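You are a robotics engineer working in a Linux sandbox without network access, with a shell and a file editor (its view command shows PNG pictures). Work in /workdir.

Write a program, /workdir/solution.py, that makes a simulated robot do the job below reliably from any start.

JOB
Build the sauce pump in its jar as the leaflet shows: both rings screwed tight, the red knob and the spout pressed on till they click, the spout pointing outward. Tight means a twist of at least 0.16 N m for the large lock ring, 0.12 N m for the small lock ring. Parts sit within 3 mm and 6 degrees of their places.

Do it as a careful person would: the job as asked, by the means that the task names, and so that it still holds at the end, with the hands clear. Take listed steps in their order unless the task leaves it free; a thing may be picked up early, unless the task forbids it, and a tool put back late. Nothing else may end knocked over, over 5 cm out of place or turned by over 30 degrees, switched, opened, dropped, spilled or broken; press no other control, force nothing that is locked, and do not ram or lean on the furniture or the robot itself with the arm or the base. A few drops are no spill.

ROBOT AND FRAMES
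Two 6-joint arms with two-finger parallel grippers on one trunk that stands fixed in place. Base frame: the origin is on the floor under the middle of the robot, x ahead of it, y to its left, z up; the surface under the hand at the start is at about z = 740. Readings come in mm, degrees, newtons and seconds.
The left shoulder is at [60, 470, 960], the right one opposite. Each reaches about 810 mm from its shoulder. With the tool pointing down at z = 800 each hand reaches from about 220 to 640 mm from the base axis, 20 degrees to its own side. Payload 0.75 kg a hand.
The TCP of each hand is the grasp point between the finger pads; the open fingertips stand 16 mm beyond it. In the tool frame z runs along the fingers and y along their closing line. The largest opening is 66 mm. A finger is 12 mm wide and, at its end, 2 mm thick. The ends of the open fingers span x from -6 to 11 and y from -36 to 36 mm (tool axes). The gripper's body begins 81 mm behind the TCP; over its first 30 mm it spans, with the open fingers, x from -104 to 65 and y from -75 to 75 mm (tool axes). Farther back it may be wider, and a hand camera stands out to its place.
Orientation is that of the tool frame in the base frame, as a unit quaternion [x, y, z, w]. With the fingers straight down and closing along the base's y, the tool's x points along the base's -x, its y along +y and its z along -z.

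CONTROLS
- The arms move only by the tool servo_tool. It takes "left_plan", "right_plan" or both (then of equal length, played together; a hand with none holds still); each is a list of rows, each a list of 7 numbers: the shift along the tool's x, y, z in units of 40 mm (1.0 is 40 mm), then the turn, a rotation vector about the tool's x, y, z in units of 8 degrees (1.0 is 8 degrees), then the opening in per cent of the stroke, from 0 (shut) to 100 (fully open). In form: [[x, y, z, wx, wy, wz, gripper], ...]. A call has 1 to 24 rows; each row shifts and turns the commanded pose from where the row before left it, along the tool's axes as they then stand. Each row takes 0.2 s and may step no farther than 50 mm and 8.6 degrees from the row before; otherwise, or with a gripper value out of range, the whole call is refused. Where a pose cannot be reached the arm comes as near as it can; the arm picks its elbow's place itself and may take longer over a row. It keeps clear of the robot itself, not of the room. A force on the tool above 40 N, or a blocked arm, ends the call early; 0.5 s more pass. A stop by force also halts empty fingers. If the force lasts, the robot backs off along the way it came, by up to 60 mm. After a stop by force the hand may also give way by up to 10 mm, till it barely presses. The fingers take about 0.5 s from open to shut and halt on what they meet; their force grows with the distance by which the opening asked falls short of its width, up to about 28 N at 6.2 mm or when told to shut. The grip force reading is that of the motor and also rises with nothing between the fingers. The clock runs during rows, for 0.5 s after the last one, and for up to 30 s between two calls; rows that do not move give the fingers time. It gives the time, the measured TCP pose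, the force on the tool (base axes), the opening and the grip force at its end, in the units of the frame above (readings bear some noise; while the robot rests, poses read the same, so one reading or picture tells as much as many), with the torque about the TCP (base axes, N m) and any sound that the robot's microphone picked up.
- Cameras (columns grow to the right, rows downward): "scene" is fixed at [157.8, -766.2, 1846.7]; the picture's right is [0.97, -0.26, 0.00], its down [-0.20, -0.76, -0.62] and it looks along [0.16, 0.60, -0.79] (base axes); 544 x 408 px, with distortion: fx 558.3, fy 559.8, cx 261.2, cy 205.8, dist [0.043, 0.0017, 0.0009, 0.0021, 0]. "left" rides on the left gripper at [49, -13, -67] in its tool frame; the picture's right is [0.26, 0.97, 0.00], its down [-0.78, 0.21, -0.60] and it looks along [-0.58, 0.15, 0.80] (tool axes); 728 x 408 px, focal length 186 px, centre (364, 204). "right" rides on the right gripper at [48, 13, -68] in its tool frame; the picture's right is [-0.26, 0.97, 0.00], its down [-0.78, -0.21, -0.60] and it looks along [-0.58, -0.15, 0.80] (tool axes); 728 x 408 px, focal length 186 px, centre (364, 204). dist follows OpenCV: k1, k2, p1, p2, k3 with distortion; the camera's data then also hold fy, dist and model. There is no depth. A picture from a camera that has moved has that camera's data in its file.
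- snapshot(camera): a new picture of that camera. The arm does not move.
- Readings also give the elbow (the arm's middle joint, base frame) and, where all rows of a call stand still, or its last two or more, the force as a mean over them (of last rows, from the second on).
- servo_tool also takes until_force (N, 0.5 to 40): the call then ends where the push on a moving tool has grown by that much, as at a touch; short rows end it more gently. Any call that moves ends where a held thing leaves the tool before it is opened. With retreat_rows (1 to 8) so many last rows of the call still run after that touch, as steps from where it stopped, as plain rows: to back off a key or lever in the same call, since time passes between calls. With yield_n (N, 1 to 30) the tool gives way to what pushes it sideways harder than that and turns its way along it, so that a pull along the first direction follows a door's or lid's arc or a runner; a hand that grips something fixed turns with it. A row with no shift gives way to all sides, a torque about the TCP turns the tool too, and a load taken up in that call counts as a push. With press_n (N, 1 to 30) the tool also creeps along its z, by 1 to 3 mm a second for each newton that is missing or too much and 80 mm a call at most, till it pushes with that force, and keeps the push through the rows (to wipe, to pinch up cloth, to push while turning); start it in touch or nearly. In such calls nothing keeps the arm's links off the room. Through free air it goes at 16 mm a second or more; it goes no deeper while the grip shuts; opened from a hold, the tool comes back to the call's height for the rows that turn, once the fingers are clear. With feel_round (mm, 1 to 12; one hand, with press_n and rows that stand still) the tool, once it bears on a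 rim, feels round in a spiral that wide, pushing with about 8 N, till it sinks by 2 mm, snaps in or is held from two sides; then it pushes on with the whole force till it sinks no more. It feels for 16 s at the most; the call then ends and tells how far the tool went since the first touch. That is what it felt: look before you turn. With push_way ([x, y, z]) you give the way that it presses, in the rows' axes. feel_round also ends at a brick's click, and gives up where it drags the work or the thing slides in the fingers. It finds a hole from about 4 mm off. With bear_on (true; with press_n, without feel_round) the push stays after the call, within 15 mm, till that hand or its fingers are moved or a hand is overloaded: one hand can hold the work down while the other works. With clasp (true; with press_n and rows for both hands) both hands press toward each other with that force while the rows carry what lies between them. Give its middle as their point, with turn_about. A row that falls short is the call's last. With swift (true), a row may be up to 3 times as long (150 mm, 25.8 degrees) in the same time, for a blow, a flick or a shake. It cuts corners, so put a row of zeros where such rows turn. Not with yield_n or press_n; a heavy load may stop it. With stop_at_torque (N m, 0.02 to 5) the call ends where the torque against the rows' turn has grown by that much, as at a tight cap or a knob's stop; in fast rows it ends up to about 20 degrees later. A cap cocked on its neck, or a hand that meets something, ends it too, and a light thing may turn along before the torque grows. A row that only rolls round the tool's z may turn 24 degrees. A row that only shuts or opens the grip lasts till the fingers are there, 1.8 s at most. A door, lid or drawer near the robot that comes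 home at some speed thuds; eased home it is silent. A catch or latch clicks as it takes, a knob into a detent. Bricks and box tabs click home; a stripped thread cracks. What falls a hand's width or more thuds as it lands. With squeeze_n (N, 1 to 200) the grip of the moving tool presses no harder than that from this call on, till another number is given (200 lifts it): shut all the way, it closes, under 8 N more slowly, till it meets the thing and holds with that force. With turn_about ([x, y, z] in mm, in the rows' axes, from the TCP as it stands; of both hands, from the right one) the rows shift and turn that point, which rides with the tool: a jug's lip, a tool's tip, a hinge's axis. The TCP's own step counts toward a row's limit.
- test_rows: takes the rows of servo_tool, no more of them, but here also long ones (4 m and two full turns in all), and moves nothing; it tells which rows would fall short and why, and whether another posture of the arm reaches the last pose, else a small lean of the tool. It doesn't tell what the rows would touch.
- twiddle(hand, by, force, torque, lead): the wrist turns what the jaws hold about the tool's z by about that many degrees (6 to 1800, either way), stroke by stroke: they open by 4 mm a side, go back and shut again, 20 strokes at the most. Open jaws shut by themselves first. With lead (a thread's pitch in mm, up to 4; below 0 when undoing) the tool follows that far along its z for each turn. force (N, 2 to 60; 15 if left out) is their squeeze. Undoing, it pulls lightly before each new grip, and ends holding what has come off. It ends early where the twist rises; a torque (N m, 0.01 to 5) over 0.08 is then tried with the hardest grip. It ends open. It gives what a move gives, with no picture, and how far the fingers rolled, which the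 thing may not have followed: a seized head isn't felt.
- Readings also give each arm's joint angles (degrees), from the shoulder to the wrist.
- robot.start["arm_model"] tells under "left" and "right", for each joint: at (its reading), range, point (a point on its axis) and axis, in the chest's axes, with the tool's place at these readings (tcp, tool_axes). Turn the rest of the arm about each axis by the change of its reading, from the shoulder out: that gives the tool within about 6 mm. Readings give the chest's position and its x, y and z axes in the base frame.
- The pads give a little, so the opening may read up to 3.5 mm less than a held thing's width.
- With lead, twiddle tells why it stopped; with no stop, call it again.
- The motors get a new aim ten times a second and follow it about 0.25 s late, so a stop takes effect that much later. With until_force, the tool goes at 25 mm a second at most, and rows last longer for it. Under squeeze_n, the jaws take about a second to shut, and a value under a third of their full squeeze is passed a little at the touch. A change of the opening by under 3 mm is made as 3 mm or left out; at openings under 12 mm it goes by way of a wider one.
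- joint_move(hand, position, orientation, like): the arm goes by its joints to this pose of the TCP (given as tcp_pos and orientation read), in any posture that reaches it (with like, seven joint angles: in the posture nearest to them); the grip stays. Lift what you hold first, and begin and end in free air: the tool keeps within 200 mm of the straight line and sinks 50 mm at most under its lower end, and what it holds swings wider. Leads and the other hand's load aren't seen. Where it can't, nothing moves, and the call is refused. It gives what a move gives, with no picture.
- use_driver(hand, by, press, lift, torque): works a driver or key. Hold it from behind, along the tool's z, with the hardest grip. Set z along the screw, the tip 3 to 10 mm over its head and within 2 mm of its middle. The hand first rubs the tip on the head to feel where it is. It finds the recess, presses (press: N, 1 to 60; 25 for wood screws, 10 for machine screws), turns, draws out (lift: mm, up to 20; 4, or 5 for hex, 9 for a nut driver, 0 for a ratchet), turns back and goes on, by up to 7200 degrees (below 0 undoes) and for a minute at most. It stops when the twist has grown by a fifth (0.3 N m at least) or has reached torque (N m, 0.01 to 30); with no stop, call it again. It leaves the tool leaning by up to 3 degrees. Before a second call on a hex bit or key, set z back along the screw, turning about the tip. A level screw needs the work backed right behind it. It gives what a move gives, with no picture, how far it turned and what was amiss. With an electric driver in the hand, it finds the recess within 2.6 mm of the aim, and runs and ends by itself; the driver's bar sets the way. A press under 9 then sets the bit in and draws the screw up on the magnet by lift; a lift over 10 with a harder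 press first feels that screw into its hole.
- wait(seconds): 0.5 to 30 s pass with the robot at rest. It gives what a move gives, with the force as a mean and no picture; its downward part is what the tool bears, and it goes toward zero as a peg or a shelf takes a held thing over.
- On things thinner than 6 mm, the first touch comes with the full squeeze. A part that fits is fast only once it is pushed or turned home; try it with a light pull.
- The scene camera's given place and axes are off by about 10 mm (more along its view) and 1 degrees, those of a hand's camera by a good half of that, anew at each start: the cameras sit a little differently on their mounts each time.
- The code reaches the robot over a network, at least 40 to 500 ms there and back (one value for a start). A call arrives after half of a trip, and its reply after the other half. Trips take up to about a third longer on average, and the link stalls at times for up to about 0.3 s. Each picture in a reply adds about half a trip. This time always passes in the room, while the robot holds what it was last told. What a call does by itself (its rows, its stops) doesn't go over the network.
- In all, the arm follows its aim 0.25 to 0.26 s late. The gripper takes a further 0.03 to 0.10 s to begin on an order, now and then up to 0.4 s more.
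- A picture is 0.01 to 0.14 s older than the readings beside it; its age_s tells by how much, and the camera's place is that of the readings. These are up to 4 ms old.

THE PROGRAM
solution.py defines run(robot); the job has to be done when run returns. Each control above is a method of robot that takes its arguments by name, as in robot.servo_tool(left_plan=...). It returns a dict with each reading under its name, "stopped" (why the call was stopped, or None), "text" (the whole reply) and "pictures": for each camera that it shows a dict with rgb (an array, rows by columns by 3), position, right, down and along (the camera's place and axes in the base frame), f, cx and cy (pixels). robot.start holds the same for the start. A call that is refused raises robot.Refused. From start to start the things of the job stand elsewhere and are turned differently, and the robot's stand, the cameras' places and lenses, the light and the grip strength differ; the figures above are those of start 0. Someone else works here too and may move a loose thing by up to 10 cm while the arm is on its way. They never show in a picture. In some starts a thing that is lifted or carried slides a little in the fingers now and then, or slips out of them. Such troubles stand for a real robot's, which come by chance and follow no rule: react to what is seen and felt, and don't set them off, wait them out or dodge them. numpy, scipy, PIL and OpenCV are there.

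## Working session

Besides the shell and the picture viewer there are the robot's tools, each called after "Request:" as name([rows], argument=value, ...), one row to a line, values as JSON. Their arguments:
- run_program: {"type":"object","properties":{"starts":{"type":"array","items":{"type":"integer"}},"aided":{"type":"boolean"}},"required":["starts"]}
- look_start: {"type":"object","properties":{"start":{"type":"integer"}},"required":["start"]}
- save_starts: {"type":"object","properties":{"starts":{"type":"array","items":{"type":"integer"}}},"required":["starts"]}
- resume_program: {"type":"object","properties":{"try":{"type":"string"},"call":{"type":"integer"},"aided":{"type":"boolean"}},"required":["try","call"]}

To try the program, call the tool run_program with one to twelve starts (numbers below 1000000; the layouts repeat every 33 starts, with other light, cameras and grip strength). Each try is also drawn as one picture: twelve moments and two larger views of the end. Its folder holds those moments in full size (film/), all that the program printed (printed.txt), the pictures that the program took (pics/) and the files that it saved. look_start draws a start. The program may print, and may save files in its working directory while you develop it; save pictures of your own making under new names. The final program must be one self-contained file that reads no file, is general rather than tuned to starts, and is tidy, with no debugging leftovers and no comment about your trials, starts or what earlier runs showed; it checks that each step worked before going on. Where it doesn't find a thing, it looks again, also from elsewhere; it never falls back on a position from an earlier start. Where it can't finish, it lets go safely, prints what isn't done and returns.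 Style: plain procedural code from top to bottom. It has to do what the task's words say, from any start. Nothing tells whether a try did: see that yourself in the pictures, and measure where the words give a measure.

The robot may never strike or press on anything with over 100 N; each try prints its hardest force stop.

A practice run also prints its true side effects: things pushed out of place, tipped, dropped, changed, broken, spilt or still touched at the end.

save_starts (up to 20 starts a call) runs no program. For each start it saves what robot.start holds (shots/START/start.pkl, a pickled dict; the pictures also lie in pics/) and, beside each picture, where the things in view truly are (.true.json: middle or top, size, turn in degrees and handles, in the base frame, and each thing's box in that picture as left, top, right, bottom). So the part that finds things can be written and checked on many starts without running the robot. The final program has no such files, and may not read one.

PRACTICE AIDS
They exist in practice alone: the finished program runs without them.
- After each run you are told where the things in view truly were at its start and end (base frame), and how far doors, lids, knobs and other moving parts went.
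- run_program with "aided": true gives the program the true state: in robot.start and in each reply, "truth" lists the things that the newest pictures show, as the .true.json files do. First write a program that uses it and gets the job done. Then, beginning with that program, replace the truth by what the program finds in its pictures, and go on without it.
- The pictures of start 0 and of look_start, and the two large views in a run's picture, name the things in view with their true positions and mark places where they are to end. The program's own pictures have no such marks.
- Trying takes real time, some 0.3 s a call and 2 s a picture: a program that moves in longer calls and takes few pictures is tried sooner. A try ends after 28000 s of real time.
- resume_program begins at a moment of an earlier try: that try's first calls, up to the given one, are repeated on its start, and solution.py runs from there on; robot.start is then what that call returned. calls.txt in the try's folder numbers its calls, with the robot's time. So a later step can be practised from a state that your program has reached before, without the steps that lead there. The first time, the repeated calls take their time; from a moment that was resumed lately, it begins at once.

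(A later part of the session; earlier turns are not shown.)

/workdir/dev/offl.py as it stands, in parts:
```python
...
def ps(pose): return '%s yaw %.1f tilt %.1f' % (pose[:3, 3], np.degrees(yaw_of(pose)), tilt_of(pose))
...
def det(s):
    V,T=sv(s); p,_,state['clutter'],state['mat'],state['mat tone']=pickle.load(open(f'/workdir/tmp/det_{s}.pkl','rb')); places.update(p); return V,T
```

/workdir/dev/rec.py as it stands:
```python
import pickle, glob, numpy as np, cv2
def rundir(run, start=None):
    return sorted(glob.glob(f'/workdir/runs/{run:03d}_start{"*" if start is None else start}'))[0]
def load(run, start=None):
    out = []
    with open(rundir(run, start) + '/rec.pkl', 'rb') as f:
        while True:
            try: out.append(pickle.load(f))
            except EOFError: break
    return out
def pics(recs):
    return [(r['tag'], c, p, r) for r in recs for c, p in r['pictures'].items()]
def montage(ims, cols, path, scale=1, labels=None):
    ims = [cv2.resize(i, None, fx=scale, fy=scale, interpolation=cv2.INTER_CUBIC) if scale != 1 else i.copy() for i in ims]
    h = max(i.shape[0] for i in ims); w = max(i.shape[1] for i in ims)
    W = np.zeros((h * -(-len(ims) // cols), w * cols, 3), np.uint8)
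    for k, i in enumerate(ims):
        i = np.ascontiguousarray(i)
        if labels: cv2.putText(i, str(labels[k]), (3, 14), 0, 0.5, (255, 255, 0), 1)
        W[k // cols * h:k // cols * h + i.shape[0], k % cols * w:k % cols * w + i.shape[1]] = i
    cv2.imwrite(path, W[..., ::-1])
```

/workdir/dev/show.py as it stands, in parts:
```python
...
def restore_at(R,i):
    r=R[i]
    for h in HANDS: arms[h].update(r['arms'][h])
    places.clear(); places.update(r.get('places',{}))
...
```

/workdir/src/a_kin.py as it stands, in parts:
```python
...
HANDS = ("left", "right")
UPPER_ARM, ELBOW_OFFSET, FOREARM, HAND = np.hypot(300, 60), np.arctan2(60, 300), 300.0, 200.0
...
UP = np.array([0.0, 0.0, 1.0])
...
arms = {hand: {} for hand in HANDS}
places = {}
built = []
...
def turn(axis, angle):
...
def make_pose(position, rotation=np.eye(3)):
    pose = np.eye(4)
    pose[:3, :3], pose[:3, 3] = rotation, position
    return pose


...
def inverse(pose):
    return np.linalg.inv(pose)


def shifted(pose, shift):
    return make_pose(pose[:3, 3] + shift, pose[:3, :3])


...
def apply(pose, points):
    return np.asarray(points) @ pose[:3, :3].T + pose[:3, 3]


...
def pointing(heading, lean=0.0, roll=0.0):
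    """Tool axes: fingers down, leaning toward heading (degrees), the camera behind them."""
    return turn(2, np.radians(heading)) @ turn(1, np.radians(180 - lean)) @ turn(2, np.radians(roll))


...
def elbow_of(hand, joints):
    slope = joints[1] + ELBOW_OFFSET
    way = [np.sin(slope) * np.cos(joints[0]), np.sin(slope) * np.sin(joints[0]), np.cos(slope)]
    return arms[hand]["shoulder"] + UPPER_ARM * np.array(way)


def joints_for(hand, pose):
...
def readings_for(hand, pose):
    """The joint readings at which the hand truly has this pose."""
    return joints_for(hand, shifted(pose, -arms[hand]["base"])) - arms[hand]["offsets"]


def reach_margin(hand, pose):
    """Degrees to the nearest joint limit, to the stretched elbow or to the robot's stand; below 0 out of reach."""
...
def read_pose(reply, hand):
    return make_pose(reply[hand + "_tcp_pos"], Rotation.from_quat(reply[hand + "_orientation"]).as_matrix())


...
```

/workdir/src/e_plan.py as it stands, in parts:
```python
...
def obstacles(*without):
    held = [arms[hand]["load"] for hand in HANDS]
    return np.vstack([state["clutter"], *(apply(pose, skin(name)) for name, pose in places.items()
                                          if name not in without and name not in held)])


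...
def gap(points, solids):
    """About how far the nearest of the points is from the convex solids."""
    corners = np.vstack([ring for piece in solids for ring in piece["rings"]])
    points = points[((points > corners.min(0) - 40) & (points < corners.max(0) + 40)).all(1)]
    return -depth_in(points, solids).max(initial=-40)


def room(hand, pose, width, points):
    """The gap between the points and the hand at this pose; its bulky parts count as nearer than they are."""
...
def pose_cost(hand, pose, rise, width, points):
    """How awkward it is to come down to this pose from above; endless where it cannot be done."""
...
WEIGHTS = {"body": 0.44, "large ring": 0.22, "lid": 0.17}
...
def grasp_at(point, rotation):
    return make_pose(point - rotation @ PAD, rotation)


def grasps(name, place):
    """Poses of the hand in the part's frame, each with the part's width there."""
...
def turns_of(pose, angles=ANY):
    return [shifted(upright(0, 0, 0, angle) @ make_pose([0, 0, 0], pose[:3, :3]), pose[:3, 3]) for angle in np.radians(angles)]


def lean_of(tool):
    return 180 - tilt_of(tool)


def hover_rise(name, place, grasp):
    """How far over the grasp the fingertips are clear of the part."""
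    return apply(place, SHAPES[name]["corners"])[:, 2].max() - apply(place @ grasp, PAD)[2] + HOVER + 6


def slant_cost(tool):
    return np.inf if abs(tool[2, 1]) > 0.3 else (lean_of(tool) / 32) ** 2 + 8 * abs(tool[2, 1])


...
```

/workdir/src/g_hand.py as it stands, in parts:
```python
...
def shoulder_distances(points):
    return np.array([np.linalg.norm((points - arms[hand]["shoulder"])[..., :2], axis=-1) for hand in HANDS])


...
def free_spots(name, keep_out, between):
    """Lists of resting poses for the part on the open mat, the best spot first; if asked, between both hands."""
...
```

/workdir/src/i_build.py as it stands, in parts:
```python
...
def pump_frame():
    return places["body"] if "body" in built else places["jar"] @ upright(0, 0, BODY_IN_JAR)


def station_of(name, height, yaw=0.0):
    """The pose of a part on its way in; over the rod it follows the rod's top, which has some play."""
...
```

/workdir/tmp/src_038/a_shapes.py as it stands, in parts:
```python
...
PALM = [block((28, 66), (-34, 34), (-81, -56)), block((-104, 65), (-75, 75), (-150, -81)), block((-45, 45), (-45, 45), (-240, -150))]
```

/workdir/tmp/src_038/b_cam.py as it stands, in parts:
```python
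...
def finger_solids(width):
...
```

```bash
cd /workdir; python3 - <<'EOF'
import cv2,numpy as np
ims=[]
for s in (101,105,111,114,120,123,127,130):
    im=cv2.imread(f'tmp/sim_{s}.png'); cv2.putText(im,str(s),(5,20),0,.7,(0,0,0),2); ims.append(im)
cv2.imwrite('tmp/o.png',np.vstack([np.hstack(ims[i:i+2]) for i in range(0,8,2)]))
EOF
cat > dev/t46.py <<'EOF'
exec(open("/workdir/dev/offl.py").read())
def load_fail(s):
    det(s); p,b=pickle.load(open(f'/workdir/tmp/sim_{s}.pkl','rb')); places.update(p); built.extend(b)
def moment(hand,tool,name):
    points = np.array([elbow_of(hand, joints_for(hand, tool)), tool[:3, 3] - HAND * tool[:3, 2], tool[:3, 3]])
    return np.linalg.norm((points - arms[hand]["shoulder"])[:, :2], axis=1) @ [0.77, 0.7, 0.28 + WEIGHTS.get(name, 0.05)]
if __name__=='__main__':
  for s,name in ((114,'body'),(120,'body'),(127,'body'),(130,'body'),(111,'lid'),(101,'small ring'),(123,'small ring'),(105,'spout')):
    load_fail(s); P=places[name]; print(s,name,ps(P),shoulder_distances(P[:3,3]))
    scene=obstacles(); out=[]
    for g,w in grasps(name,P):
        for h in HANDS:
            T=P@g
            if lean_of(T)<55:
                rise=hover_rise(name,P,g)
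                out.append((round(reach_margin(h,T),1),round(reach_margin(h,shifted(T,rise*UP)),1),round(min(room(h,shifted(T,k*UP),w+12,scene) for k in (0,30)),1),round(moment(h,T,name)),round(lean_of(T)),round(abs(T[2,1]),2),h[0]))
    ok=[o for o in out if min(o[:2])>1.5]; print('   reach',len(ok),'best room',sorted(ok,key=lambda o:-o[2])[:2],'least moment',sorted([o for o in ok if o[2]>1],key=lambda o:o[3])[:2])
    if not ok: print('   ',sorted(out,key=lambda o:-min(o[:2]))[:2])
EOF
python3 dev/t46.py | sed 's/np.float64//g'
```

```text
114 body [597.61 123.82 740.21] yaw -163.8 tilt 0.0 [639.51 801.09]
   reach 37 best room [((16.3), (18.1), (6.4), 1077, 30, (0.0), 'l'), ((13.1), (15.6), (6.3), 1087, 42, (0.0), 'l')] least moment [((13.9), (18.4), (2.5), 1015, 48, (0.0), 'l'), ((21.3), (23.1), (3.4), 1025, 42, (0.0), 'l')]
120 body [638.5   44.36 740.6 ] yaw 33.3 tilt 0.0 [718.22 774.1 ]
   reach 15 best room [((9.8), (7.3), (6.4), 1117, 42, (0.0), 'l'), ((8.7), (10.6), (6.2), 1136, 42, (0.0), 'l')] least moment [((17.0), (20.2), (5.6), 1101, 48, (0.0), 'l'), ((16.1), (19.2), (5.6), 1105, 48, (0.0), 'l')]
127 body [661.44 224.39 739.29] yaw -167.2 tilt 0.0 [649.82 918.55]
   reach 29 best room [((6.5), (7.8), (6.4), 1120, 42, (0.0), 'l'), ((16.1), (18.8), (6.3), 1084, 42, (0.0), 'l')] least moment [((20.3), (18.2), (1.2), 1053, 42, (0.0), 'l'), ((20.2), (25.1), (4.2), 1057, 41, (0.0), 'l')]
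130 body [701.66 216.14 739.09] yaw -149.0 tilt 0.0 [690.12 939.27]
   reach 12 best room [((9.7), (11.8), (6.2), 1132, 42, (0.0), 'l'), ((12.3), (15.2), (5.6), 1122, 48, (0.0), 'l')] least moment [((16.2), (19.4), (2.5), 1105, 48, (0.0), 'l'), ((11.2), (9.1), (3.4), 1116, 42, (0.0), 'l')]
111 lid [456.92 171.3  739.94] yaw -94.4 tilt 0.0 [496.68 754.15]
   reach 47 best room [((24.7), (28.2), (4.5), 765, 0, (0.0), 'l'), ((25.1), (28.5), (4.5), 761, 0, (0.0), 'l')] least moment [((27.4), (31.8), (2.6), 708, 41, (0.0), 'l'), ((26.8), (31.3), (3.6), 708, 42, (0.0), 'l')]
101 small ring [620.2  -61.24 739.54] yaw 0.0 tilt 0.0 [772.11 693.42]
   reach 14 best room [((1.8), (5.5), (-1.1), 865, 33, (0.0), 'r'), ((2.1), (5.8), (-2.8), 864, 33, (0.0), 'r')] least moment []
123 small ring [636.34 -73.48 740.75] yaw 0.0 tilt 0.0 [792.24 699.51]
   reach 10 best room [((2.7), (6.6), (0.4), 859, 41, (0.0), 'r'), ((4.8), (8.9), (-3.8), 844, 48, (0.0), 'r')] least moment []
105 spout [ 620.93 -239.07  757.84] yaw 25.9 tilt 100.3 [904.4  606.72]
   reach 40 best room [((13.7), (17.8), (6.3), 796, 20, (0.32), 'r'), ((13.5), (17.6), (6.3), 797, 20, (0.32), 'r')] least moment [((14.5), (18.6), (6.1), 792, 20, (0.32), 'r'), ((14.6), (18.7), (6.2), 792, 18, (0.32), 'r')]
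```

View /workdir/tmp/o.png

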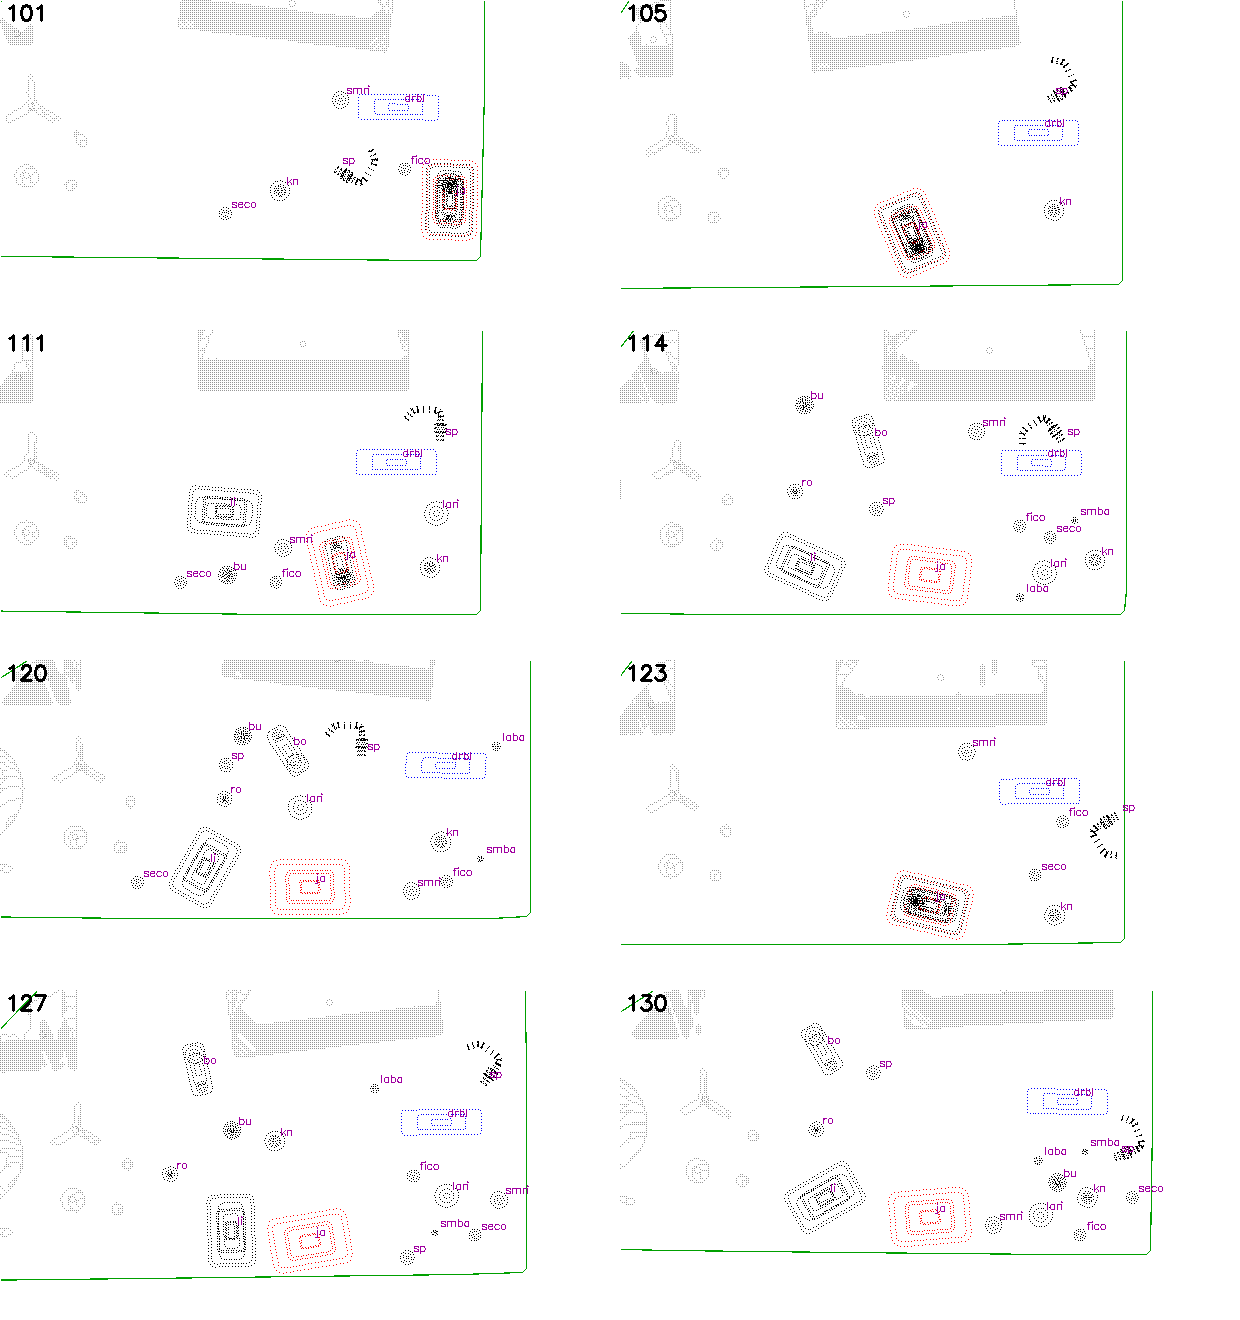

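```bash
cd /workdir/dev; cat > t47.py <<'EOF'
from show import *
def moment(hand,tool,name):
    points = np.array([elbow_of(hand, joints_for(hand, tool)), tool[:3, 3] - HAND * tool[:3, 2], tool[:3, 3]])
    return np.linalg.norm((points - arms[hand]["shoulder"])[:, :2], axis=1) @ [0.77, 0.7, 0.28 + WEIGHTS.get(name, 0.05)]
for run in (33,35,36,38,40):
  for d in sorted(glob.glob('../runs/%03d_start*'%run)):
    s=int(d.split('start')[-1]); R=load(run,s); best={}
    for i,r in enumerate(R[1:],1):
        if 'clock' not in r or r['call'][0]!='servo_tool': continue
        restore_at(R,i)
        for h in HANDS:
            if h+'_plan' not in r['call'][1] or i+1>=len(R): continue
            name=arms[h]['load']; q=joints_for(h,read_pose(r,h)); c=joints_for(h,R[i+1]['arms'][h]['command']); m=moment(h,read_pose(r,h),name)
            if m>best.get(name=='body',(0,))[0]: best[name=='body']=(round(m),name,r['n'],np.degrees(q-c)[1:3].round(1).tolist(),r[h+'_wrist_force'][2],r['stopped'])
    print(run,s,best.get(True),best.get(False))
EOF
python3 t47.py
```

```text
33 99 None (886, 'large ring', 262, [0.1, 0.5], -4.1, None)
35 100 None (805, None, 53, [-0.1, -1.1], 1.6, None)
35 103 (1017, 'body', 114, [0.6, -0.6], -2.1, None) (965, 'large ring', 306, [2.1, -0.3], -5.6, None)
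35 104 (1064, 'body', 138, [2.0, 0.5], -6.7, None) (831, None, 130, [0.8, -2.1], 1.6, None)
35 99 (965, 'body', 81, [2.5, -0.0], -5.8, None) (886, 'large ring', 276, [0.1, 0.6], -4.2, None)
36 100 (916, 'body', 118, [1.3, -1.2], -3.0, None) (834, 'large ball', 148, [-0.7, 2.4], -1.3, None)
36 102 None (818, None, 54, [-0.2, -0.4], 2.1, None)
36 103 (1045, 'body', 99, [1.1, -1.6], -5.6, None) (941, 'large ring', 290, [2.1, -0.5], -4.7, None)
36 104 (972, 'body', 115, [2.0, 1.0], -7.4, None) (855, None, 180, [0.1, -0.4], 1.4, None)
36 106 (928, 'body', 131, [2.4, 0.1], -7.2, None) (844, None, 391, [-0.0, 1.7], -1.1, None)
36 107 None (781, None, 55, [0.0, 0.0], 1.0, None)
36 108 (934, 'body', 186, [2.4, 1.2], -7.4, None) (849, None, 157, [1.9, -0.9], -1.4, None)
36 99 (961, 'body', 56, [1.8, 1.0], -6.8, None) (783, 'large ball', 86, [0.1, -0.1], -1.1, None)
38 100 (907, 'body', 122, [0.8, -0.4], -2.0, None) (939, 'large ring', 325, [1.1, -2.3], -2.9, None)
38 103 (1046, 'body', 98, [0.6, -0.7], -5.5, None) (964, 'large ring', 288, [2.7, -1.1], -3.8, None)
38 104 (972, 'body', 115, [2.1, 0.8], -6.9, None) (856, None, 176, [-0.1, -0.0], 1.9, None)
38 106 (929, 'body', 117, [2.4, 0.2], -5.4, None) (855, None, 366, [0.2, 0.0], 0.7, None)
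38 107 (794, 'body', 100, [-0.5, 0.2], -1.5, None) (882, 'large ring', 290, [1.8, -0.1], 1.2, None)
38 99 (965, 'body', 56, [2.3, 0.2], -6.0, None) (883, 'large ring', 256, [0.4, -0.2], -4.1, None)
40 108 (883, 'body', 260, [3.0, 0.9], -6.3, None) (839, None, 346, [-0.5, 2.8], -0.5, None)
40 111 (954, 'body', 151, [2.7, 1.5], -6.0, None) (814, None, 58, [0.4, 0.8], -0.8, None)
40 113 (903, 'body', 168, [2.3, 1.6], -6.9, None) (850, None, 76, [0.7, 0.3], 1.6, None)
40 117 (970, 'body', 58, [2.8, 1.1], -6.0, None) (763, None, 294, [0.4, 0.1], 2.6, None)
40 120 None (899, 'large ring', 124, [2.7, 0.4], -5.1, None)
40 125 (846, 'body', 267, [2.8, 0.5], -5.9, None) (818, None, 143, [0.7, 0.4], 1.2, None)
```

```bash
cd /workdir/dev; cat > t48.py <<'EOF'
from show import *
def moment(hand,tool,name):
    points = np.array([elbow_of(hand, joints_for(hand, tool)), tool[:3, 3] - HAND * tool[:3, 2], tool[:3, 3]])
    d=np.linalg.norm((points - arms[hand]["shoulder"])[:, :2], axis=1); return d @ [0.77, 0.7, 0.28 + WEIGHTS.get(name, 0.05)],d
for run,s,a,b in ((35,104,132,142),(38,103,93,104),(35,103,108,118)):
    R=load(run,s); print(run,s)
    for i,r in enumerate(R[1:-1],1):
        if 'clock' not in r or not a<=r['n']<=b: continue
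        restore_at(R,i)
        for h in HANDS:
            if h+'_plan' not in r['call'][1]: continue
            name=arms[h]['load']; q=joints_for(h,read_pose(r,h)); C=R[i+1]['arms'][h]['command']; c=joints_for(h,C); m,d=moment(h,read_pose(r,h),name)
            print('  ',r['n'],r['tag'],name,round(m),d.round(),'z',r[h+'_tcp_pos'][2],'cmd z %.0f'%C[2,3],np.degrees(q-c)[1:3].round(1),r[h+'_wrist_force'],r['stopped'],[ (t['centre'][2],t['tilt']) for t in r.get('truth') or [] if t['name']=='pump body'])
EOF
python3 t48.py | cut -c1-190
```

```text
35 104
   132 pick body None 822 [279. 579. 612.] z 898.5 cmd z 914 [ 1.4 -0. ] [9.1, -4.7, -0.8] None [(806.0, 0)]
   134 pick body None 822 [279. 579. 612.] z 894.2 cmd z 888 [-0.1 -1.1] [0.0, -1.0, 1.7] None [(806.0, 0)]
   135 pick body None 823 [280. 580. 612.] z 871.9 cmd z 866 [-0.1 -0.9] [0.9, -0.3, 1.4] None [(806.0, 0)]
   136 pick body None 824 [281. 580. 613.] z 867.0 cmd z 861 [-0.2 -0.8] [-1.4, 0.4, 1.9] None [(806.0, 0)]
   137 pick body None 824 [281. 580. 612.] z 865.8 cmd z 861 [-0.1 -0.8] [-1.5, 0.6, 5.0] None [(806.0, 0)]
   138 pick body body 1064 [282. 582. 610.] z 880.0 cmd z 904 [2.  0.5] [1.0, -1.0, -6.7] None [(820.0, 1)]
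38 103
   93 pick body None 730 [229. 504. 609.] z 875.3 cmd z 871 [-0.2 -0.6] [0.4, -0.2, 2.8] None [(806.0, 0)]
   94 pick body None 730 [230. 503. 609.] z 870.5 cmd z 866 [-0.3 -0.4] [1.2, -0.7, 2.4] None [(806.0, 0)]
   95 pick body None 730 [230. 503. 609.] z 870.0 cmd z 866 [-0.2 -0.4] [-3.7, 1.5, 3.6] None [(806.0, 0)]
   96 pick body body 962 [226. 503. 605.] z 883.9 cmd z 910 [2.  0.8] [2.2, -0.1, -6.9] None [(820.0, 1)]
   98 put body body 1046 [258. 551. 641.] z 1014.3 cmd z 1019 [ 0.6 -0.7] [-5.5, 6.2, -5.5] None [(948.0, 7)]
   100 put body body 966 [220. 520. 601.] z 993.2 cmd z 1014 [1.9 0.1] [4.9, -8.1, -3.0] None [(928.0, 2)]
   102 put body body 966 [220. 520. 602.] z 1000.4 cmd z 1004 [-0.3  1.2] [-2.2, 4.7, -4.9] None [(936.0, 2)]
   103 put body body 971 [223. 523. 602.] z 992.9 cmd z 992 [-0.1  0.1] [-0.1, 1.1, -2.3] None [(928.0, 2)]
   104 put body body 972 [223. 523. 603.] z 986.3 cmd z 988 [ 0.1 -0. ] [0.8, -0.9, -1.8] None [(922.0, 2)]
35 103
   108 pick body None 768 [246. 539. 610.] z 893.0 cmd z 888 [-0.5 -0. ] [-0.8, 0.1, 0.6] None [(806.0, 0)]
   109 pick body None 773 [251. 540. 611.] z 875.6 cmd z 870 [-0.3 -0.8] [0.3, -0.7, 2.0] None [(806.0, 0)]
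   110 pick body None 774 [252. 541. 612.] z 870.0 cmd z 864 [-0.2 -0.8] [0.1, -1.1, 2.1] None [(806.0, 0)]
   111 pick body None 774 [252. 540. 611.] z 870.0 cmd z 864 [-0.2 -0.7] [0.0, -0.2, 5.1] None [(806.0, 0)]
   112 pick body body 1009 [250. 541. 608.] z 882.3 cmd z 909 [2.  0.8] [1.8, -0.5, -6.8] None [(819.0, 1)]
   114 put body body 1017 [248. 542. 619.] z 1013.9 cmd z 1018 [ 0.6 -0.6] [1.9, -2.2, -2.1] None [(951.0, 1)]
   116 put body body 976 [226. 526. 603.] z 995.3 cmd z 1015 [ 2.1 -0.6] [3.6, -9.3, -2.4] None [(932.0, 2)]
   118 put body body 973 [223. 523. 603.] z 994.7 cmd z 1015 [ 2.  -0.4] [3.9, -7.6, -1.7] None [(931.0, 1)]
```

```bash
cd /workdir; tail -25 runs/035_start104/log.txt | cut -c1-400 | grep -v "^ *\(File\|\^\|~\)" | tail -14; cd dev; python3 - <<'EOF'
from show import *
R=load(35,104)
for r in R[-3:]:
    print(r['n'],r['call'][0],{k:r.get(k) for k in r if k.startswith(('left_tcp','right_tcp','clock','stopped','left_wrist','right_wrist','left_joint','right_joint'))})
    if r['call'][0]=='servo_tool': print({k:np.array(v).round(2).tolist() for k,v in r['call'][1].items()})
EOF
```

```text
 249.6 #133       truth body [605.0, 145.0, 806.0] yaw -76.0 tilt 0
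 254.6 #136       settled 0 [-0.16  0.24  0.14]
 256.4 #137    width 35.6 32.3
 258.2 #139    in hand body [-0.06  0.2   0.22] [-0.07 -0.26  0.83] share 0.56 n 136
 258.2 #140    >> servo_tool stopped in row 5 (left hand): the force on the tool passed its limit at 40 N (the readings are from after the stop); the commanded pose is now the measured one ['stops so far: 1, the hardest at 40 N', 'stopped in row 5 (left hand): the force on the tool passed its limit at 40 N (the readings are from after the stop); the commanded pose is now the measured one']
 260.9 #140 Traceback (most recent call last):
    try: main(_Proxy(robot))
    for name in STEPS: install(name)
    insert(hand, name, yaw)
    go(hand, viewpoint(hand, tool_for(hand, station_of(name, gates[0] + HOVER, yaw))))
    raise RuntimeError("the %s hand was stopped: %s" % (hand, stopped))
RuntimeError: the left hand was stopped: stopped in row 5 (left hand): the force on the tool passed its limit at 40 N (the readings are from after the stop); the commanded pose is now the measured one

 260.9 #140 real time 304
138 servo_tool {'stopped': None, 'clock': 258.2, 'left_tcp_pos': [595.8, 178.1, 880.0], 'left_wrist_force': [1.0, -1.0, -6.7], 'left_joint angles': [30.3, 56.0, 0.0, 34.4, -5.2, 81.6, 7.8], 'right_tcp_pos': [298.4, -391.4, 1003.4], 'right_wrist_force': [1.0, 0.9, 0.2], 'right_joint angles': [15.9, -20.4, 0.0, 121.8, 3.1, 77.1, 15.5]}
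{'left_plan': [[-0.19, 0.03, -0.62, 0.01, -0.2, -0.02, 0.0], [-0.04, 0.02, -0.21, -0.0, 0.0, -0.01, 0.0], [-0.04, 0.02, -0.21, -0.0, 0.0, 0.03, 0.0], [0.0, 0.0, 0.0, 0.0, 0.0, 0.0, 0.0]]}
139 snapshot {'stopped': None}
140 servo_tool {'stopped': 'stopped in row 5 (left hand): the force on the tool passed its limit at 40 N (the readings are from after the stop); the commanded pose is now the measured one', 'clock': 260.9, 'left_tcp_pos': [572.1, 192.0, 874.6], 'left_wrist_force': [5.4, -2.6, 3.8], 'left_joint angles': [30.3, 53.9, 0.0, 39.0, -5.2, 85.6, 6.9], 'right_tcp_pos': [298.3, -391.4, 1003.4], 'right_wrist_force': [-0.1, 0.1, 0.4], 'right_joint angles': [15.9, -20.4, 0.0, 121.8, 3.1, 77.1, 15.6], 'stopped in row 5 (left hand)': 'the force on the tool passed its limit at 40 N (the readings are from after the stop); the commanded pose is now the measured one'}
{'left_plan': [[0.2, 0.06, -0.39, -0.02, 0.13, 0.03, 0.0], [0.1, 0.06, -0.56, -0.0, 0.0, -0.0, 0.0], [0.1, 0.06, -0.56, -0.0, 0.0, -0.01, 0.0], [0.1, 0.06, -0.56, -0.0, 0.0, -0.01, 0.0], [0.04, 0.07, -0.65, 0.01, -0.08, -0.03, 0.0], [0.1, 0.06, -0.56, 0.0, 0.0, -0.02, 0.0], [0.29, -0.54, 0.01, 0.03, 0.03, 0.11, 0.0], [0.25, -0.54, -0.08, 0.03, -0.02, 0.14, 0.0], [0.24, -0.55, -0.08, 0.03, -0.02, 0.14, 0.0], [0.23, -0.55, -0.08, 0.03, -0.02, 0.14, 0.0], [0.22, -0.56, -0.08, 0.03, -0.03, 0.14, 0.0], [0.21, -0.56, -0.08, 0.03, -0.03, 0.15, 0.0], [0.19, -0.57, -0.08, 0.04, -0.03, 0.15, 0.0], [0.18, -0.57, -0.08, 0.04, -0.03, 0.14, 0.0], [0.14, -0.63, 0.15, 0.0, 0.05, 0.15, 0.0], [0.18, -0.58, -0.07, 0.02, 0.0, 0.14, 0.0], [0.15, -0.59, -0.07, 0.03, -0.03, 0.13, 0.0], [0.14, -0.59, -0.07, 0.03, -0.03, 0.12, 0.0], [0.02, 0.04, -0.18, 0.05, -0.11, -0.01, 0.0], [0.0, 0.0, 0.0, 0.0, 0.0, 0.0, 0.0]]}
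```

```bash
cd /workdir; cat > dev/t49.py <<'EOF'
exec(open("/workdir/dev/t46.py").read().split("if __name__")[0])
def why(h,T,rise,w,pts):
    return (round(reach_margin(h,T),1),round(reach_margin(h,shifted(T,rise*UP)),1),round(min(room(h,shifted(T,k*UP),w,pts) for k in (0,30)),1),round(np.degrees(readings_for(h,T)[4])),round(lean_of(T)),round(abs(T[2,1]),2),h[0])
load_fail(111); name='lid'; G=station_of('lid',90); print(ps(G),shoulder_distances(G[:3,3]))
for g,w in grasps(name,G)[:18]:
    print([why(h,G@g,130,w+9,obstacles(name)) for h in HANDS])
for b in (False,True):
    print([(p[0][:2,3].round().tolist(),len(p)) for p in islice(free_spots('lid',np.zeros((0,3)),b),12)])
load_fail(105); name='spout'; P=places[name]; scene=obstacles()
o=[why('right',P@g,hover_rise(name,P,g),w+12,scene)+(w,) for g,w in grasps(name,P) if lean_of(P@g)<55]
print(sorted([x for x in o if min(x[:2])>0],key=lambda x:x[5])[:25])
EOF
python3 dev/t49.py | sed 's/np.float64//g; s/[()]//g'
```

```text
[354.   -60.   848.35] yaw 12.8 tilt 0.0 [606.03 504.46]
[-11.1, -11.1, -15.6, 103, 0, 0.0, 'l', 33.0, 29.2, -15.6, 71, 0, 0.0, 'r']
[-11.1, -11.1, -8.8, 100, 12, 0.0, 'l', 38.8, 43.4, -8.8, 58, 12, 0.0, 'r']
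[9.0, -11.1, -10.0, 88, 24, 0.0, 'l', 41.0, 50.5, -10.0, 47, 24, 0.0, 'r']
[10.4, -11.1, -8.0, 85, 33, 0.0, 'l', 35.6, 53.6, -8.0, 42, 33, 0.0, 'r']
[10.3, -11.1, -4.0, 83, 41, 0.0, 'l', 28.7, 48.6, -4.0, 40, 41, 0.0, 'r']
[9.5, -11.1, 0.7, 83, 48, 0.0, 'l', 20.8, 46.0, 0.7, 41, 48, 0.0, 'r']
[-11.1, -11.1, -19.0, 107, 15, 0.0, 'l', 23.1, 7.6, -19.0, 90, 15, 0.0, 'r']
[-11.1, -11.1, -4.0, 111, 30, 0.0, 'l', 8.5, -11.0, -4.0, 112, 30, 0.0, 'r']
[-11.1, -11.1, 6.8, 114, 42, 0.0, 'l', -11.0, -16.1, 6.8, 129, 42, 0.0, 'r']
[-11.1, -11.1, -3.5, 103, 0, 0.0, 'l', 32.3, 29.8, -3.5, 71, 0, 0.0, 'r']
[-11.1, -11.1, 3.7, 106, 12, 0.0, 'l', 26.2, 13.5, 3.7, 86, 12, 0.0, 'r']
[-11.1, -11.1, 5.4, 109, 24, 0.0, 'l', 16.4, -11.0, 5.4, 102, 24, 0.0, 'r']
[-11.1, -11.1, 4.4, 112, 33, 0.0, 'l', 5.5, -11.8, 4.4, 116, 33, 0.0, 'r']
[-11.1, -11.1, 4.5, 114, 41, 0.0, 'l', -11.0, -15.8, 4.5, 129, 41, 0.0, 'r']
[-11.1, -11.1, 5.5, 116, 48, 0.0, 'l', -11.0, -18.9, 5.5, 133, 48, 0.0, 'r']
[0.9, -11.1, -9.5, 93, 15, 0.0, 'l', 40.3, 38.5, -9.5, 55, 15, 0.0, 'r']
[10.2, -11.1, -9.0, 85, 30, 0.0, 'l', 29.5, 50.7, -9.0, 43, 30, 0.0, 'r']
[10.2, -11.1, -17.1, 83, 42, 0.0, 'l', 21.6, 47.9, -17.1, 40, 42, 0.0, 'r']
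[[450.0, 195.0], 24, [435.0, 240.0], 24, [480.0, 240.0], 24, [435.0, 285.0], 24, [450.0, 150.0], 24, [480.0, 285.0], 24, [495.0, 195.0], 24, [420.0, 330.0], 24, [495.0, 150.0], 24, [525.0, 255.0], 24, [525.0, 300.0], 24, [465.0, 330.0], 24]
[[525.0, 0.0], 24, [495.0, 45.0], 16, [570.0, 0.0], 22, [480.0, 90.0], 16, [435.0, 120.0], 8]
[0.5, 3.9, 6.0, 74, 16, 0.06, 'r', 23, 0.9, 4.1, 6.1, 74, 9, 0.06, 'r', 23, 0.1, 3.2, 6.2, 76, 4, 0.06, 'r', 23, 0.9, 4.1, 6.1, 74, 9, 0.06, 'r', 23, 0.6, 4.0, 6.0, 74, 16, 0.06, 'r', 23, 7.4, 3.5, -33.2, 13, 54, 0.08, 'r', 12, 4.8, 3.0, -10.7, 14, 38, 0.08, 'r', 12, 0.8, 4.7, 5.1, 62, 14, 0.08, 'r', 12, 8.8, 13.3, 2.8, 45, 22, 0.08, 'r', 12, 13.2, 18.1, 0.6, 29, 30, 0.08, 'r', 12, 9.1, 13.8, -7.4, 15, 38, 0.08, 'r', 12, 6.4, 2.9, -15.9, 13, 54, 0.08, 'r', 12, 14.5, 12.9, -38.0, 20, 54, 0.18, 'r', 12, 12.1, 13.6, -18.9, 18, 47, 0.18, 'r', 12, 14.0, 19.4, 0.0, 25, 39, 0.18, 'r', 12, 11.4, 15.3, 4.7, 36, 31, 0.18, 'r', 12, 6.7, 8.0, 6.1, 50, 24, 0.18, 'r', 12, 5.8, 10.3, 6.1, 51, 24, 0.18, 'r', 12, 11.0, 15.8, 5.9, 37, 31, 0.18, 'r', 12, 13.9, 19.1, -2.6, 25, 39, 0.18, 'r', 12, 12.3, 13.9, -10.6, 18, 47, 0.18, 'r', 12, 14.1, 12.7, -12.4, 20, 54, 0.18, 'r', 12, 3.8, 8.5, -21.5, 64, 43, 0.32, 'r', 23, 8.0, 12.5, -7.8, 57, 36, 0.32, 'r', 23, 11.2, 15.5, 2.8, 51, 29, 0.32, 'r', 23]
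```

```bash
cd /workdir; cat > dev/t50.py <<'EOF'
exec(open("/workdir/dev/t46.py").read().split("if __name__")[0])
load_fail(105); name='spout'; P=places[name]; around=obstacles(name); print(ps(pump_frame()))
goals=turns_of(station_of(name,122),range(-180,180,15))
for side in (101,-101):
    Q=make_pose([450,-250,756],turn(0,np.radians(side))); out=[]
    for g,w in grasps(name,Q):
        if lean_of(Q@g)<55:
            for h in HANDS:
                for k,G in enumerate(goals):
                    c=slant_cost(G@g)
                    if c<np.inf: c+=pose_cost(h,G@g,32,w+9,around)
                    if c<np.inf: out.append((round(c+slant_cost(Q@g),1),h[0],k*15-180,w,round(lean_of(Q@g)),round(lean_of(G@g))))
    print(side,len(out),sorted(out)[:14]); print('  within 75',[o for o in sorted(out) if abs(o[2])<=75][:8])
EOF
python3 dev/t50.py | sed 's/np.float64//g; s/[()]//g'
```

```text
[354.    36.   757.68] yaw 23.2 tilt 0.0
101 366 [7.9, 'l', -45, 23, 41, 60, 7.9, 'l', -30, 23, 41, 60, 7.9, 'l', -30, 23, 49, 52, 8.0, 'l', -60, 23, 49, 52, 8.0, 'l', -45, 23, 49, 52, 8.1, 'l', -15, 23, 41, 60, 8.2, 'l', -60, 23, 41, 60, 8.2, 'l', -30, 23, 33, 68, 8.2, 'l', -15, 23, 33, 68, 8.2, 'r', 165, 23, 41, 60, 8.3, 'l', -45, 23, 33, 68, 8.3, 'r', 165, 23, 49, 52, 8.4, 'l', -75, 23, 49, 52, 8.4, 'l', -15, 23, 49, 52]
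  within 75 [7.9, 'l', -45, 23, 41, 60, 7.9, 'l', -30, 23, 41, 60, 7.9, 'l', -30, 23, 49, 52, 8.0, 'l', -60, 23, 49, 52, 8.0, 'l', -45, 23, 49, 52, 8.1, 'l', -15, 23, 41, 60, 8.2, 'l', -60, 23, 41, 60, 8.2, 'l', -30, 23, 33, 68]
-101 366 [7.9, 'l', 135, 23, 41, 60, 7.9, 'l', 150, 23, 41, 60, 7.9, 'l', 150, 23, 49, 52, 8.0, 'l', 120, 23, 49, 52, 8.0, 'l', 135, 23, 49, 52, 8.1, 'l', 165, 23, 41, 60, 8.2, 'l', 120, 23, 41, 60, 8.2, 'l', 150, 23, 33, 68, 8.2, 'l', 165, 23, 33, 68, 8.2, 'r', -15, 23, 41, 60, 8.3, 'l', 135, 23, 33, 68, 8.3, 'r', -15, 23, 49, 52, 8.4, 'l', -180, 23, 33, 68, 8.4, 'l', 105, 23, 49, 52]
  within 75 [8.2, 'r', -15, 23, 41, 60, 8.3, 'r', -15, 23, 49, 52, 8.4, 'r', -15, 23, 33, 68, 8.4, 'r', 0, 23, 41, 60, 8.4, 'r', 0, 23, 49, 52, 8.7, 'r', 0, 23, 33, 68, 8.9, 'r', -15, 23, 49, 52, 9.1, 'r', 15, 23, 49, 52]
```

```bash
cd /workdir; cat > dev/t51.py <<'EOF'
exec(open("/workdir/dev/t46.py").read().split("if __name__")[0])
for s in (101,123):
    load_fail(s); name='small ring'; P=places[name]; scene=obstacles(); h='right'
    for z in (9,12):
      for slack in (12,8):
        o=[]
        for hd in range(0,90,5):
            for ln in range(24,56,3):
                g=grasp_at([0,0,max(z,6.5+.07*ln)],pointing(hd,ln)); T=P@g
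                m=min(reach_margin(h,T),reach_margin(h,shifted(T,35*UP)))
                if m>1.5:
                    local=apply(inverse(T),scene[(abs(scene-T[:3,3])<270).all(1)])
                    o.append((round(room(h,T,33+slack,scene),1),round(m,1),hd,ln,'fing',round(gap(local,finger_solids(33+slack)),1),'palm',round(gap(local,PALM),1)))
        print(s,z,slack,sorted(o)[::-1][:3])
EOF
python3 dev/t51.py | sed 's/np.float64//g; s/[()]//g'
```

```text
101 9 12 [-1.1, 1.8, 45, 33, 'fing', -1.1, 'palm', 6.7, -2.0, 2.3, 35, 33, 'fing', -2.0, 'palm', 12.6, -2.2, 4.3, 35, 36, 'fing', -2.2, 'palm', 11.3]
101 9 8 [-0.5, 1.8, 45, 33, 'fing', -0.5, 'palm', 6.7, -0.9, 2.3, 35, 33, 'fing', -0.9, 'palm', 12.6, -1.6, 2.6, 20, 36, 'fing', -1.6, 'palm', 20.5]
101 12 12 [0.2, 2.2, 45, 33, 'fing', 0.2, 'palm', 9.2, -0.2, 2.6, 40, 33, 'fing', -0.2, 'palm', 11.0, -0.4, 1.7, 15, 36, 'fing', -0.4, 'palm', 25.7]
101 12 8 [1.7, 2.2, 45, 33, 'fing', 1.7, 'palm', 9.2, 0.9, 2.7, 35, 33, 'fing', 0.9, 'palm', 15.1, 0.9, 1.8, 25, 33, 'fing', 0.9, 'palm', 21.4]
123 9 12 [3.8, 1.5, 10, 42, 'fing', 5.5, 'palm', 10.8, 1.3, 1.7, 15, 39, 'fing', 5.4, 'palm', 8.3, 0.2, 2.6, 10, 45, 'fing', 5.5, 'palm', 7.2]
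123 9 8 [3.5, 1.5, 10, 42, 'fing', 3.5, 'palm', 10.8, 1.3, 1.7, 15, 39, 'fing', 3.8, 'palm', 8.3, 0.2, 2.6, 10, 45, 'fing', 3.5, 'palm', 7.2]
123 12 12 [5.3, 1.9, 10, 42, 'fing', 5.3, 'palm', 12.7, 1.8, 2.9, 10, 45, 'fing', 5.4, 'palm', 8.8, 1.3, 2.1, 15, 39, 'fing', 5.8, 'palm', 8.3]
123 12 8 [3.9, 1.9, 10, 42, 'fing', 3.9, 'palm', 12.7, 1.8, 2.9, 10, 45, 'fing', 3.9, 'palm', 8.8, 1.3, 2.1, 15, 39, 'fing', 3.8, 'palm', 8.3]
```

```bash
cd /workdir/runs; for s in 99 100 103 104 106 107; do grep -B1 SEAT 038_start$s/log.txt | sed 's/  */ /g' | awk '/refit/{sh=$(NF-2); n=$NF} /SEAT/{k=""; for(i=4;i<=NF-3;i++) k=k substr($i,1,3); printf "%s %s/%s sh%s n%s; ", k, $(NF-2), $NF, sh, n}'; echo; echo; done; grep -h "stroke\|more" 038_start99/log.txt | sed 's/  */ /g' | cut -c1-200 | head -12
```

```text
bod -2.0/0.3 sh0.54 n165; rod 2.3/0.3 sh0.66 n106; lid 1.8/1.0 sh0.35 n194; bus 3.3/0.2 sh0.43 n189; larrin 6.7/1.1 sh0.42 n256; larrin 2.4/0.4 sh0.47 n158; smarin 6.2/0.9 sh0.51 n230; smarin 0.3/0.3 sh0.52 n131; fircol -0.3/0.5 sh0.48 n114; seccol 1.1/0.1 sh0.42 n113; spo -0.6/0.4 sh0.52 n145; kno -0.2/0.3 sh0.69 n200; 

bod -1.9/0.2 sh0.56 n254; rod 3.4/0.4 sh0.56 n105; lid 4.9/2.1 sh0.43 n276; bus 1.5/0.6 sh0.44 n207; larrin 7.4/0.9 sh0.42 n215; larrin 1.9/0.3 sh0.56 n159; smarin 5.9/0.1 sh0.42 n249; smarin 0.0/0.5 sh0.58 n133; fircol -1.2/0.2 sh0.45 n103; seccol 1.2/0.2 sh0.45 n133; spo -2.6/0.4 sh0.51 n151; kno 0.8/0.5 sh0.49 n201; 

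bod 0.2/0.5 sh0.51 n175; rod 1.4/0.4 sh0.49 n112; lid 3.7/2.0 sh0.52 n256; bus 0.7/0.1 sh0.46 n195; larrin 5.6/0.4 sh0.41 n203; larrin 0.8/0.6 sh0.50 n148; smarin 5.2/0.7 sh0.50 n192; smarin 0.9/0.4 sh0.49 n161; fircol -1.3/0.0 sh0.36 n95; seccol 1.9/0.3 sh0.48 n111; 

bod -0.9/0.3 sh0.43 n254; rod 1.7/0.1 sh0.44 n108; lid 2.7/1.9 sh0.42 n153; bus 2.5/0.2 sh0.41 n233; larrin 6.1/0.4 sh0.47 n176; larrin 0.1/0.8 sh0.48 n138; smarin 6.0/0.2 sh0.52 n214; smarin -0.5/0.4 sh0.49 n119; fircol -0.7/0.1 sh0.57 n75; seccol -1.0/0.1 sh0.64 n71; spo -3.5/0.7 sh0.60 n155; kno 0.5/0.6 sh0.60 n197; 

bod -1.0/0.2 sh0.55 n230; rod 1.3/1.0 sh0.33 n110; lid 6.3/0.5 sh0.37 n199; bus 2.6/0.4 sh0.42 n214; larrin 4.0/0.1 sh0.38 n180; larrin 0.8/0.8 sh0.53 n147; smarin 6.3/0.5 sh0.47 n209; smarin 0.9/0.3 sh0.47 n153; fircol 1.0/0.1 sh0.41 n74; seccol 0.5/0.2 sh0.29 n71; spo -3.6/0.9 sh0.38 n150; kno 1.1/0.2 sh0.43 n140; 

bod -0.6/0.7 sh0.62 n256; rod 1.2/0.3 sh0.69 n110; lid 0.6/0.6 sh0.45 n245; bus 3.9/0.2 sh0.35 n189; larrin 8.1/0.6 sh0.40 n251; larrin -0.2/0.9 sh0.53 n147; smarin 5.9/0.6 sh0.44 n242; smarin -0.1/0.3 sh0.54 n116; fircol 0.6/0.2 sh0.63 n80; 

 500.0 #287 stroke 319.74697672289443 None moment 0.02 [-0.08, -0.05, 0.04] [-0.5 0.9 0. ] 47.1
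 514.0 #293 stroke 639.1787268714951 None moment -0.01 [-0.01, -0.24, 0.08] [-1.7 3.3 -0.1] 46.0
 526.9 #298 stroke 958.9061754168135 None moment 0.0 [0.02, -0.12, 0.02] [ 1. -1.2 -0.2] 47.1
 539.2 #304 stroke 1088.4820170623555 stopped in row 10 (left hand): the torque grew by the amount asked; the commanded pose is now the measured one moment 0.01 [0.0, -0.13, -0.34] [0.3 0.4 0.5] 46.0
 540.5 #305 more 129.41878633729306 [0.02, -0.05, -0.11]
 541.8 #306 more 130.01504696152426 [0.02, -0.03, 0.07]
 543.1 #307 more 131.08037604074642 [-0.07, -0.06, 0.07]
 544.4 #308 more 131.99682820530384 [0.07, 0.03, 0.16]
 545.7 #309 more 132.3704061742447 [-0.17, 0.06, 0.37]
 620.5 #353 stroke 229.33621424804645 None moment -0.03 [0.19, 0.04, 0.04] [0.5 1. 3.4] 32.3
 631.4 #358 stroke 458.68977429341464 None moment 0.0 [-0.15, 0.03, 0.04] [-1.6 2.7 0.2] 33.1
 642.7 #363 stroke 687.8385641160934 None moment 0.0 [0.07, 0.21, 0.07] [ 1.6 -0.8 0.2] 32.3
```

```bash
cd /workdir/dev; cat > hist.py <<'EOF'
"""hist.py run start name.. : changes of the truth"""
from rec import *
import sys
R=load(int(sys.argv[1]),int(sys.argv[2])); last={}
a,b=[int(x) for x in sys.argv[3:5]]
for r in R:
    out=[]
    for t in r.get('truth') or []:
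        if any(k in t['name'] for k in sys.argv[5:]):
            v=tuple(t['centre'])+(t['yaw'],t['tilt'])
            if a<=r['n']<=b and (t['name'] not in last or abs(np.subtract(v,last[t['name']])).max()>0.9): out.append('%s %s'%(t['name'].split()[-1],' '.join('%g'%x for x in v))); last[t['name']]=v
    if out: print(r['n'],r['tag'],'|'.join(out))
EOF
for s in 106 100; do n=$(grep "GATE lid 97" ../runs/038_start$s/log.txt | awk '{print substr($2,2)}'); python3 hist.py 38 $s $n $((n+110)) "p lid" "p jar" "p body" | awk '!seen[$0]++' | head -14; echo; done
```

```text
250 put lid jar 338 -1 796 67 0|body 338 1 822 -112 0|lid 338 1 868 -111 0
251 put lid body 339 0 822 -112 0|lid 339 0 863 -111 0
330 screw large ring lid 340 0 863 -111 0
331 screw large ring body 339 0 822 -113 0|lid 339 0 857 -113 0
335 screw large ring body 338 1 822 -113 0
336 screw large ring body 338 0 823 -114 1|lid 338 1 857 -113 0
337 screw large ring body 338 1 822 -113 0
340 screw large ring body 339 0 822 -113 0
341 screw large ring body 338 1 822 -114 0|lid 338 1 857 -114 0
342 screw large ring body 338 0 822 -114 0
345 screw large ring body 338 1 822 -114 0
346 screw large ring body 339 0 822 -112 0|lid 339 0 857 -113 0
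348 screw large ring body 338 0 822 -112 0
349 screw large ring body 338 1 822 -114 0

259 put lid jar 358 99 796 -7 0|body 359 98 822 173 0|lid 360 99 867 173 0
260 put lid body 359 99 822 173 0|lid 360 99 860 173 3
339 put large ring lid 360 100 860 173 3
340 put large ring body 359 100 823 173 1|lid 360 100 861 173 3
341 put large ring lid 360 100 860 173 3
342 put large ring body 359 99 822 173 0|lid 359 98 860 173 3
355 screw large ring body 359 100 822 172 0|lid 359 99 860 172 2
360 screw large ring body 359 100 824 172 1
366 screw large ring body 359 99 824 172 1|lid 359 99 860 172 3
367 screw large ring body 358 99 826 171 1|lid 358 99 857 172 0
368 screw large ring body 359 100 822 172 0
```

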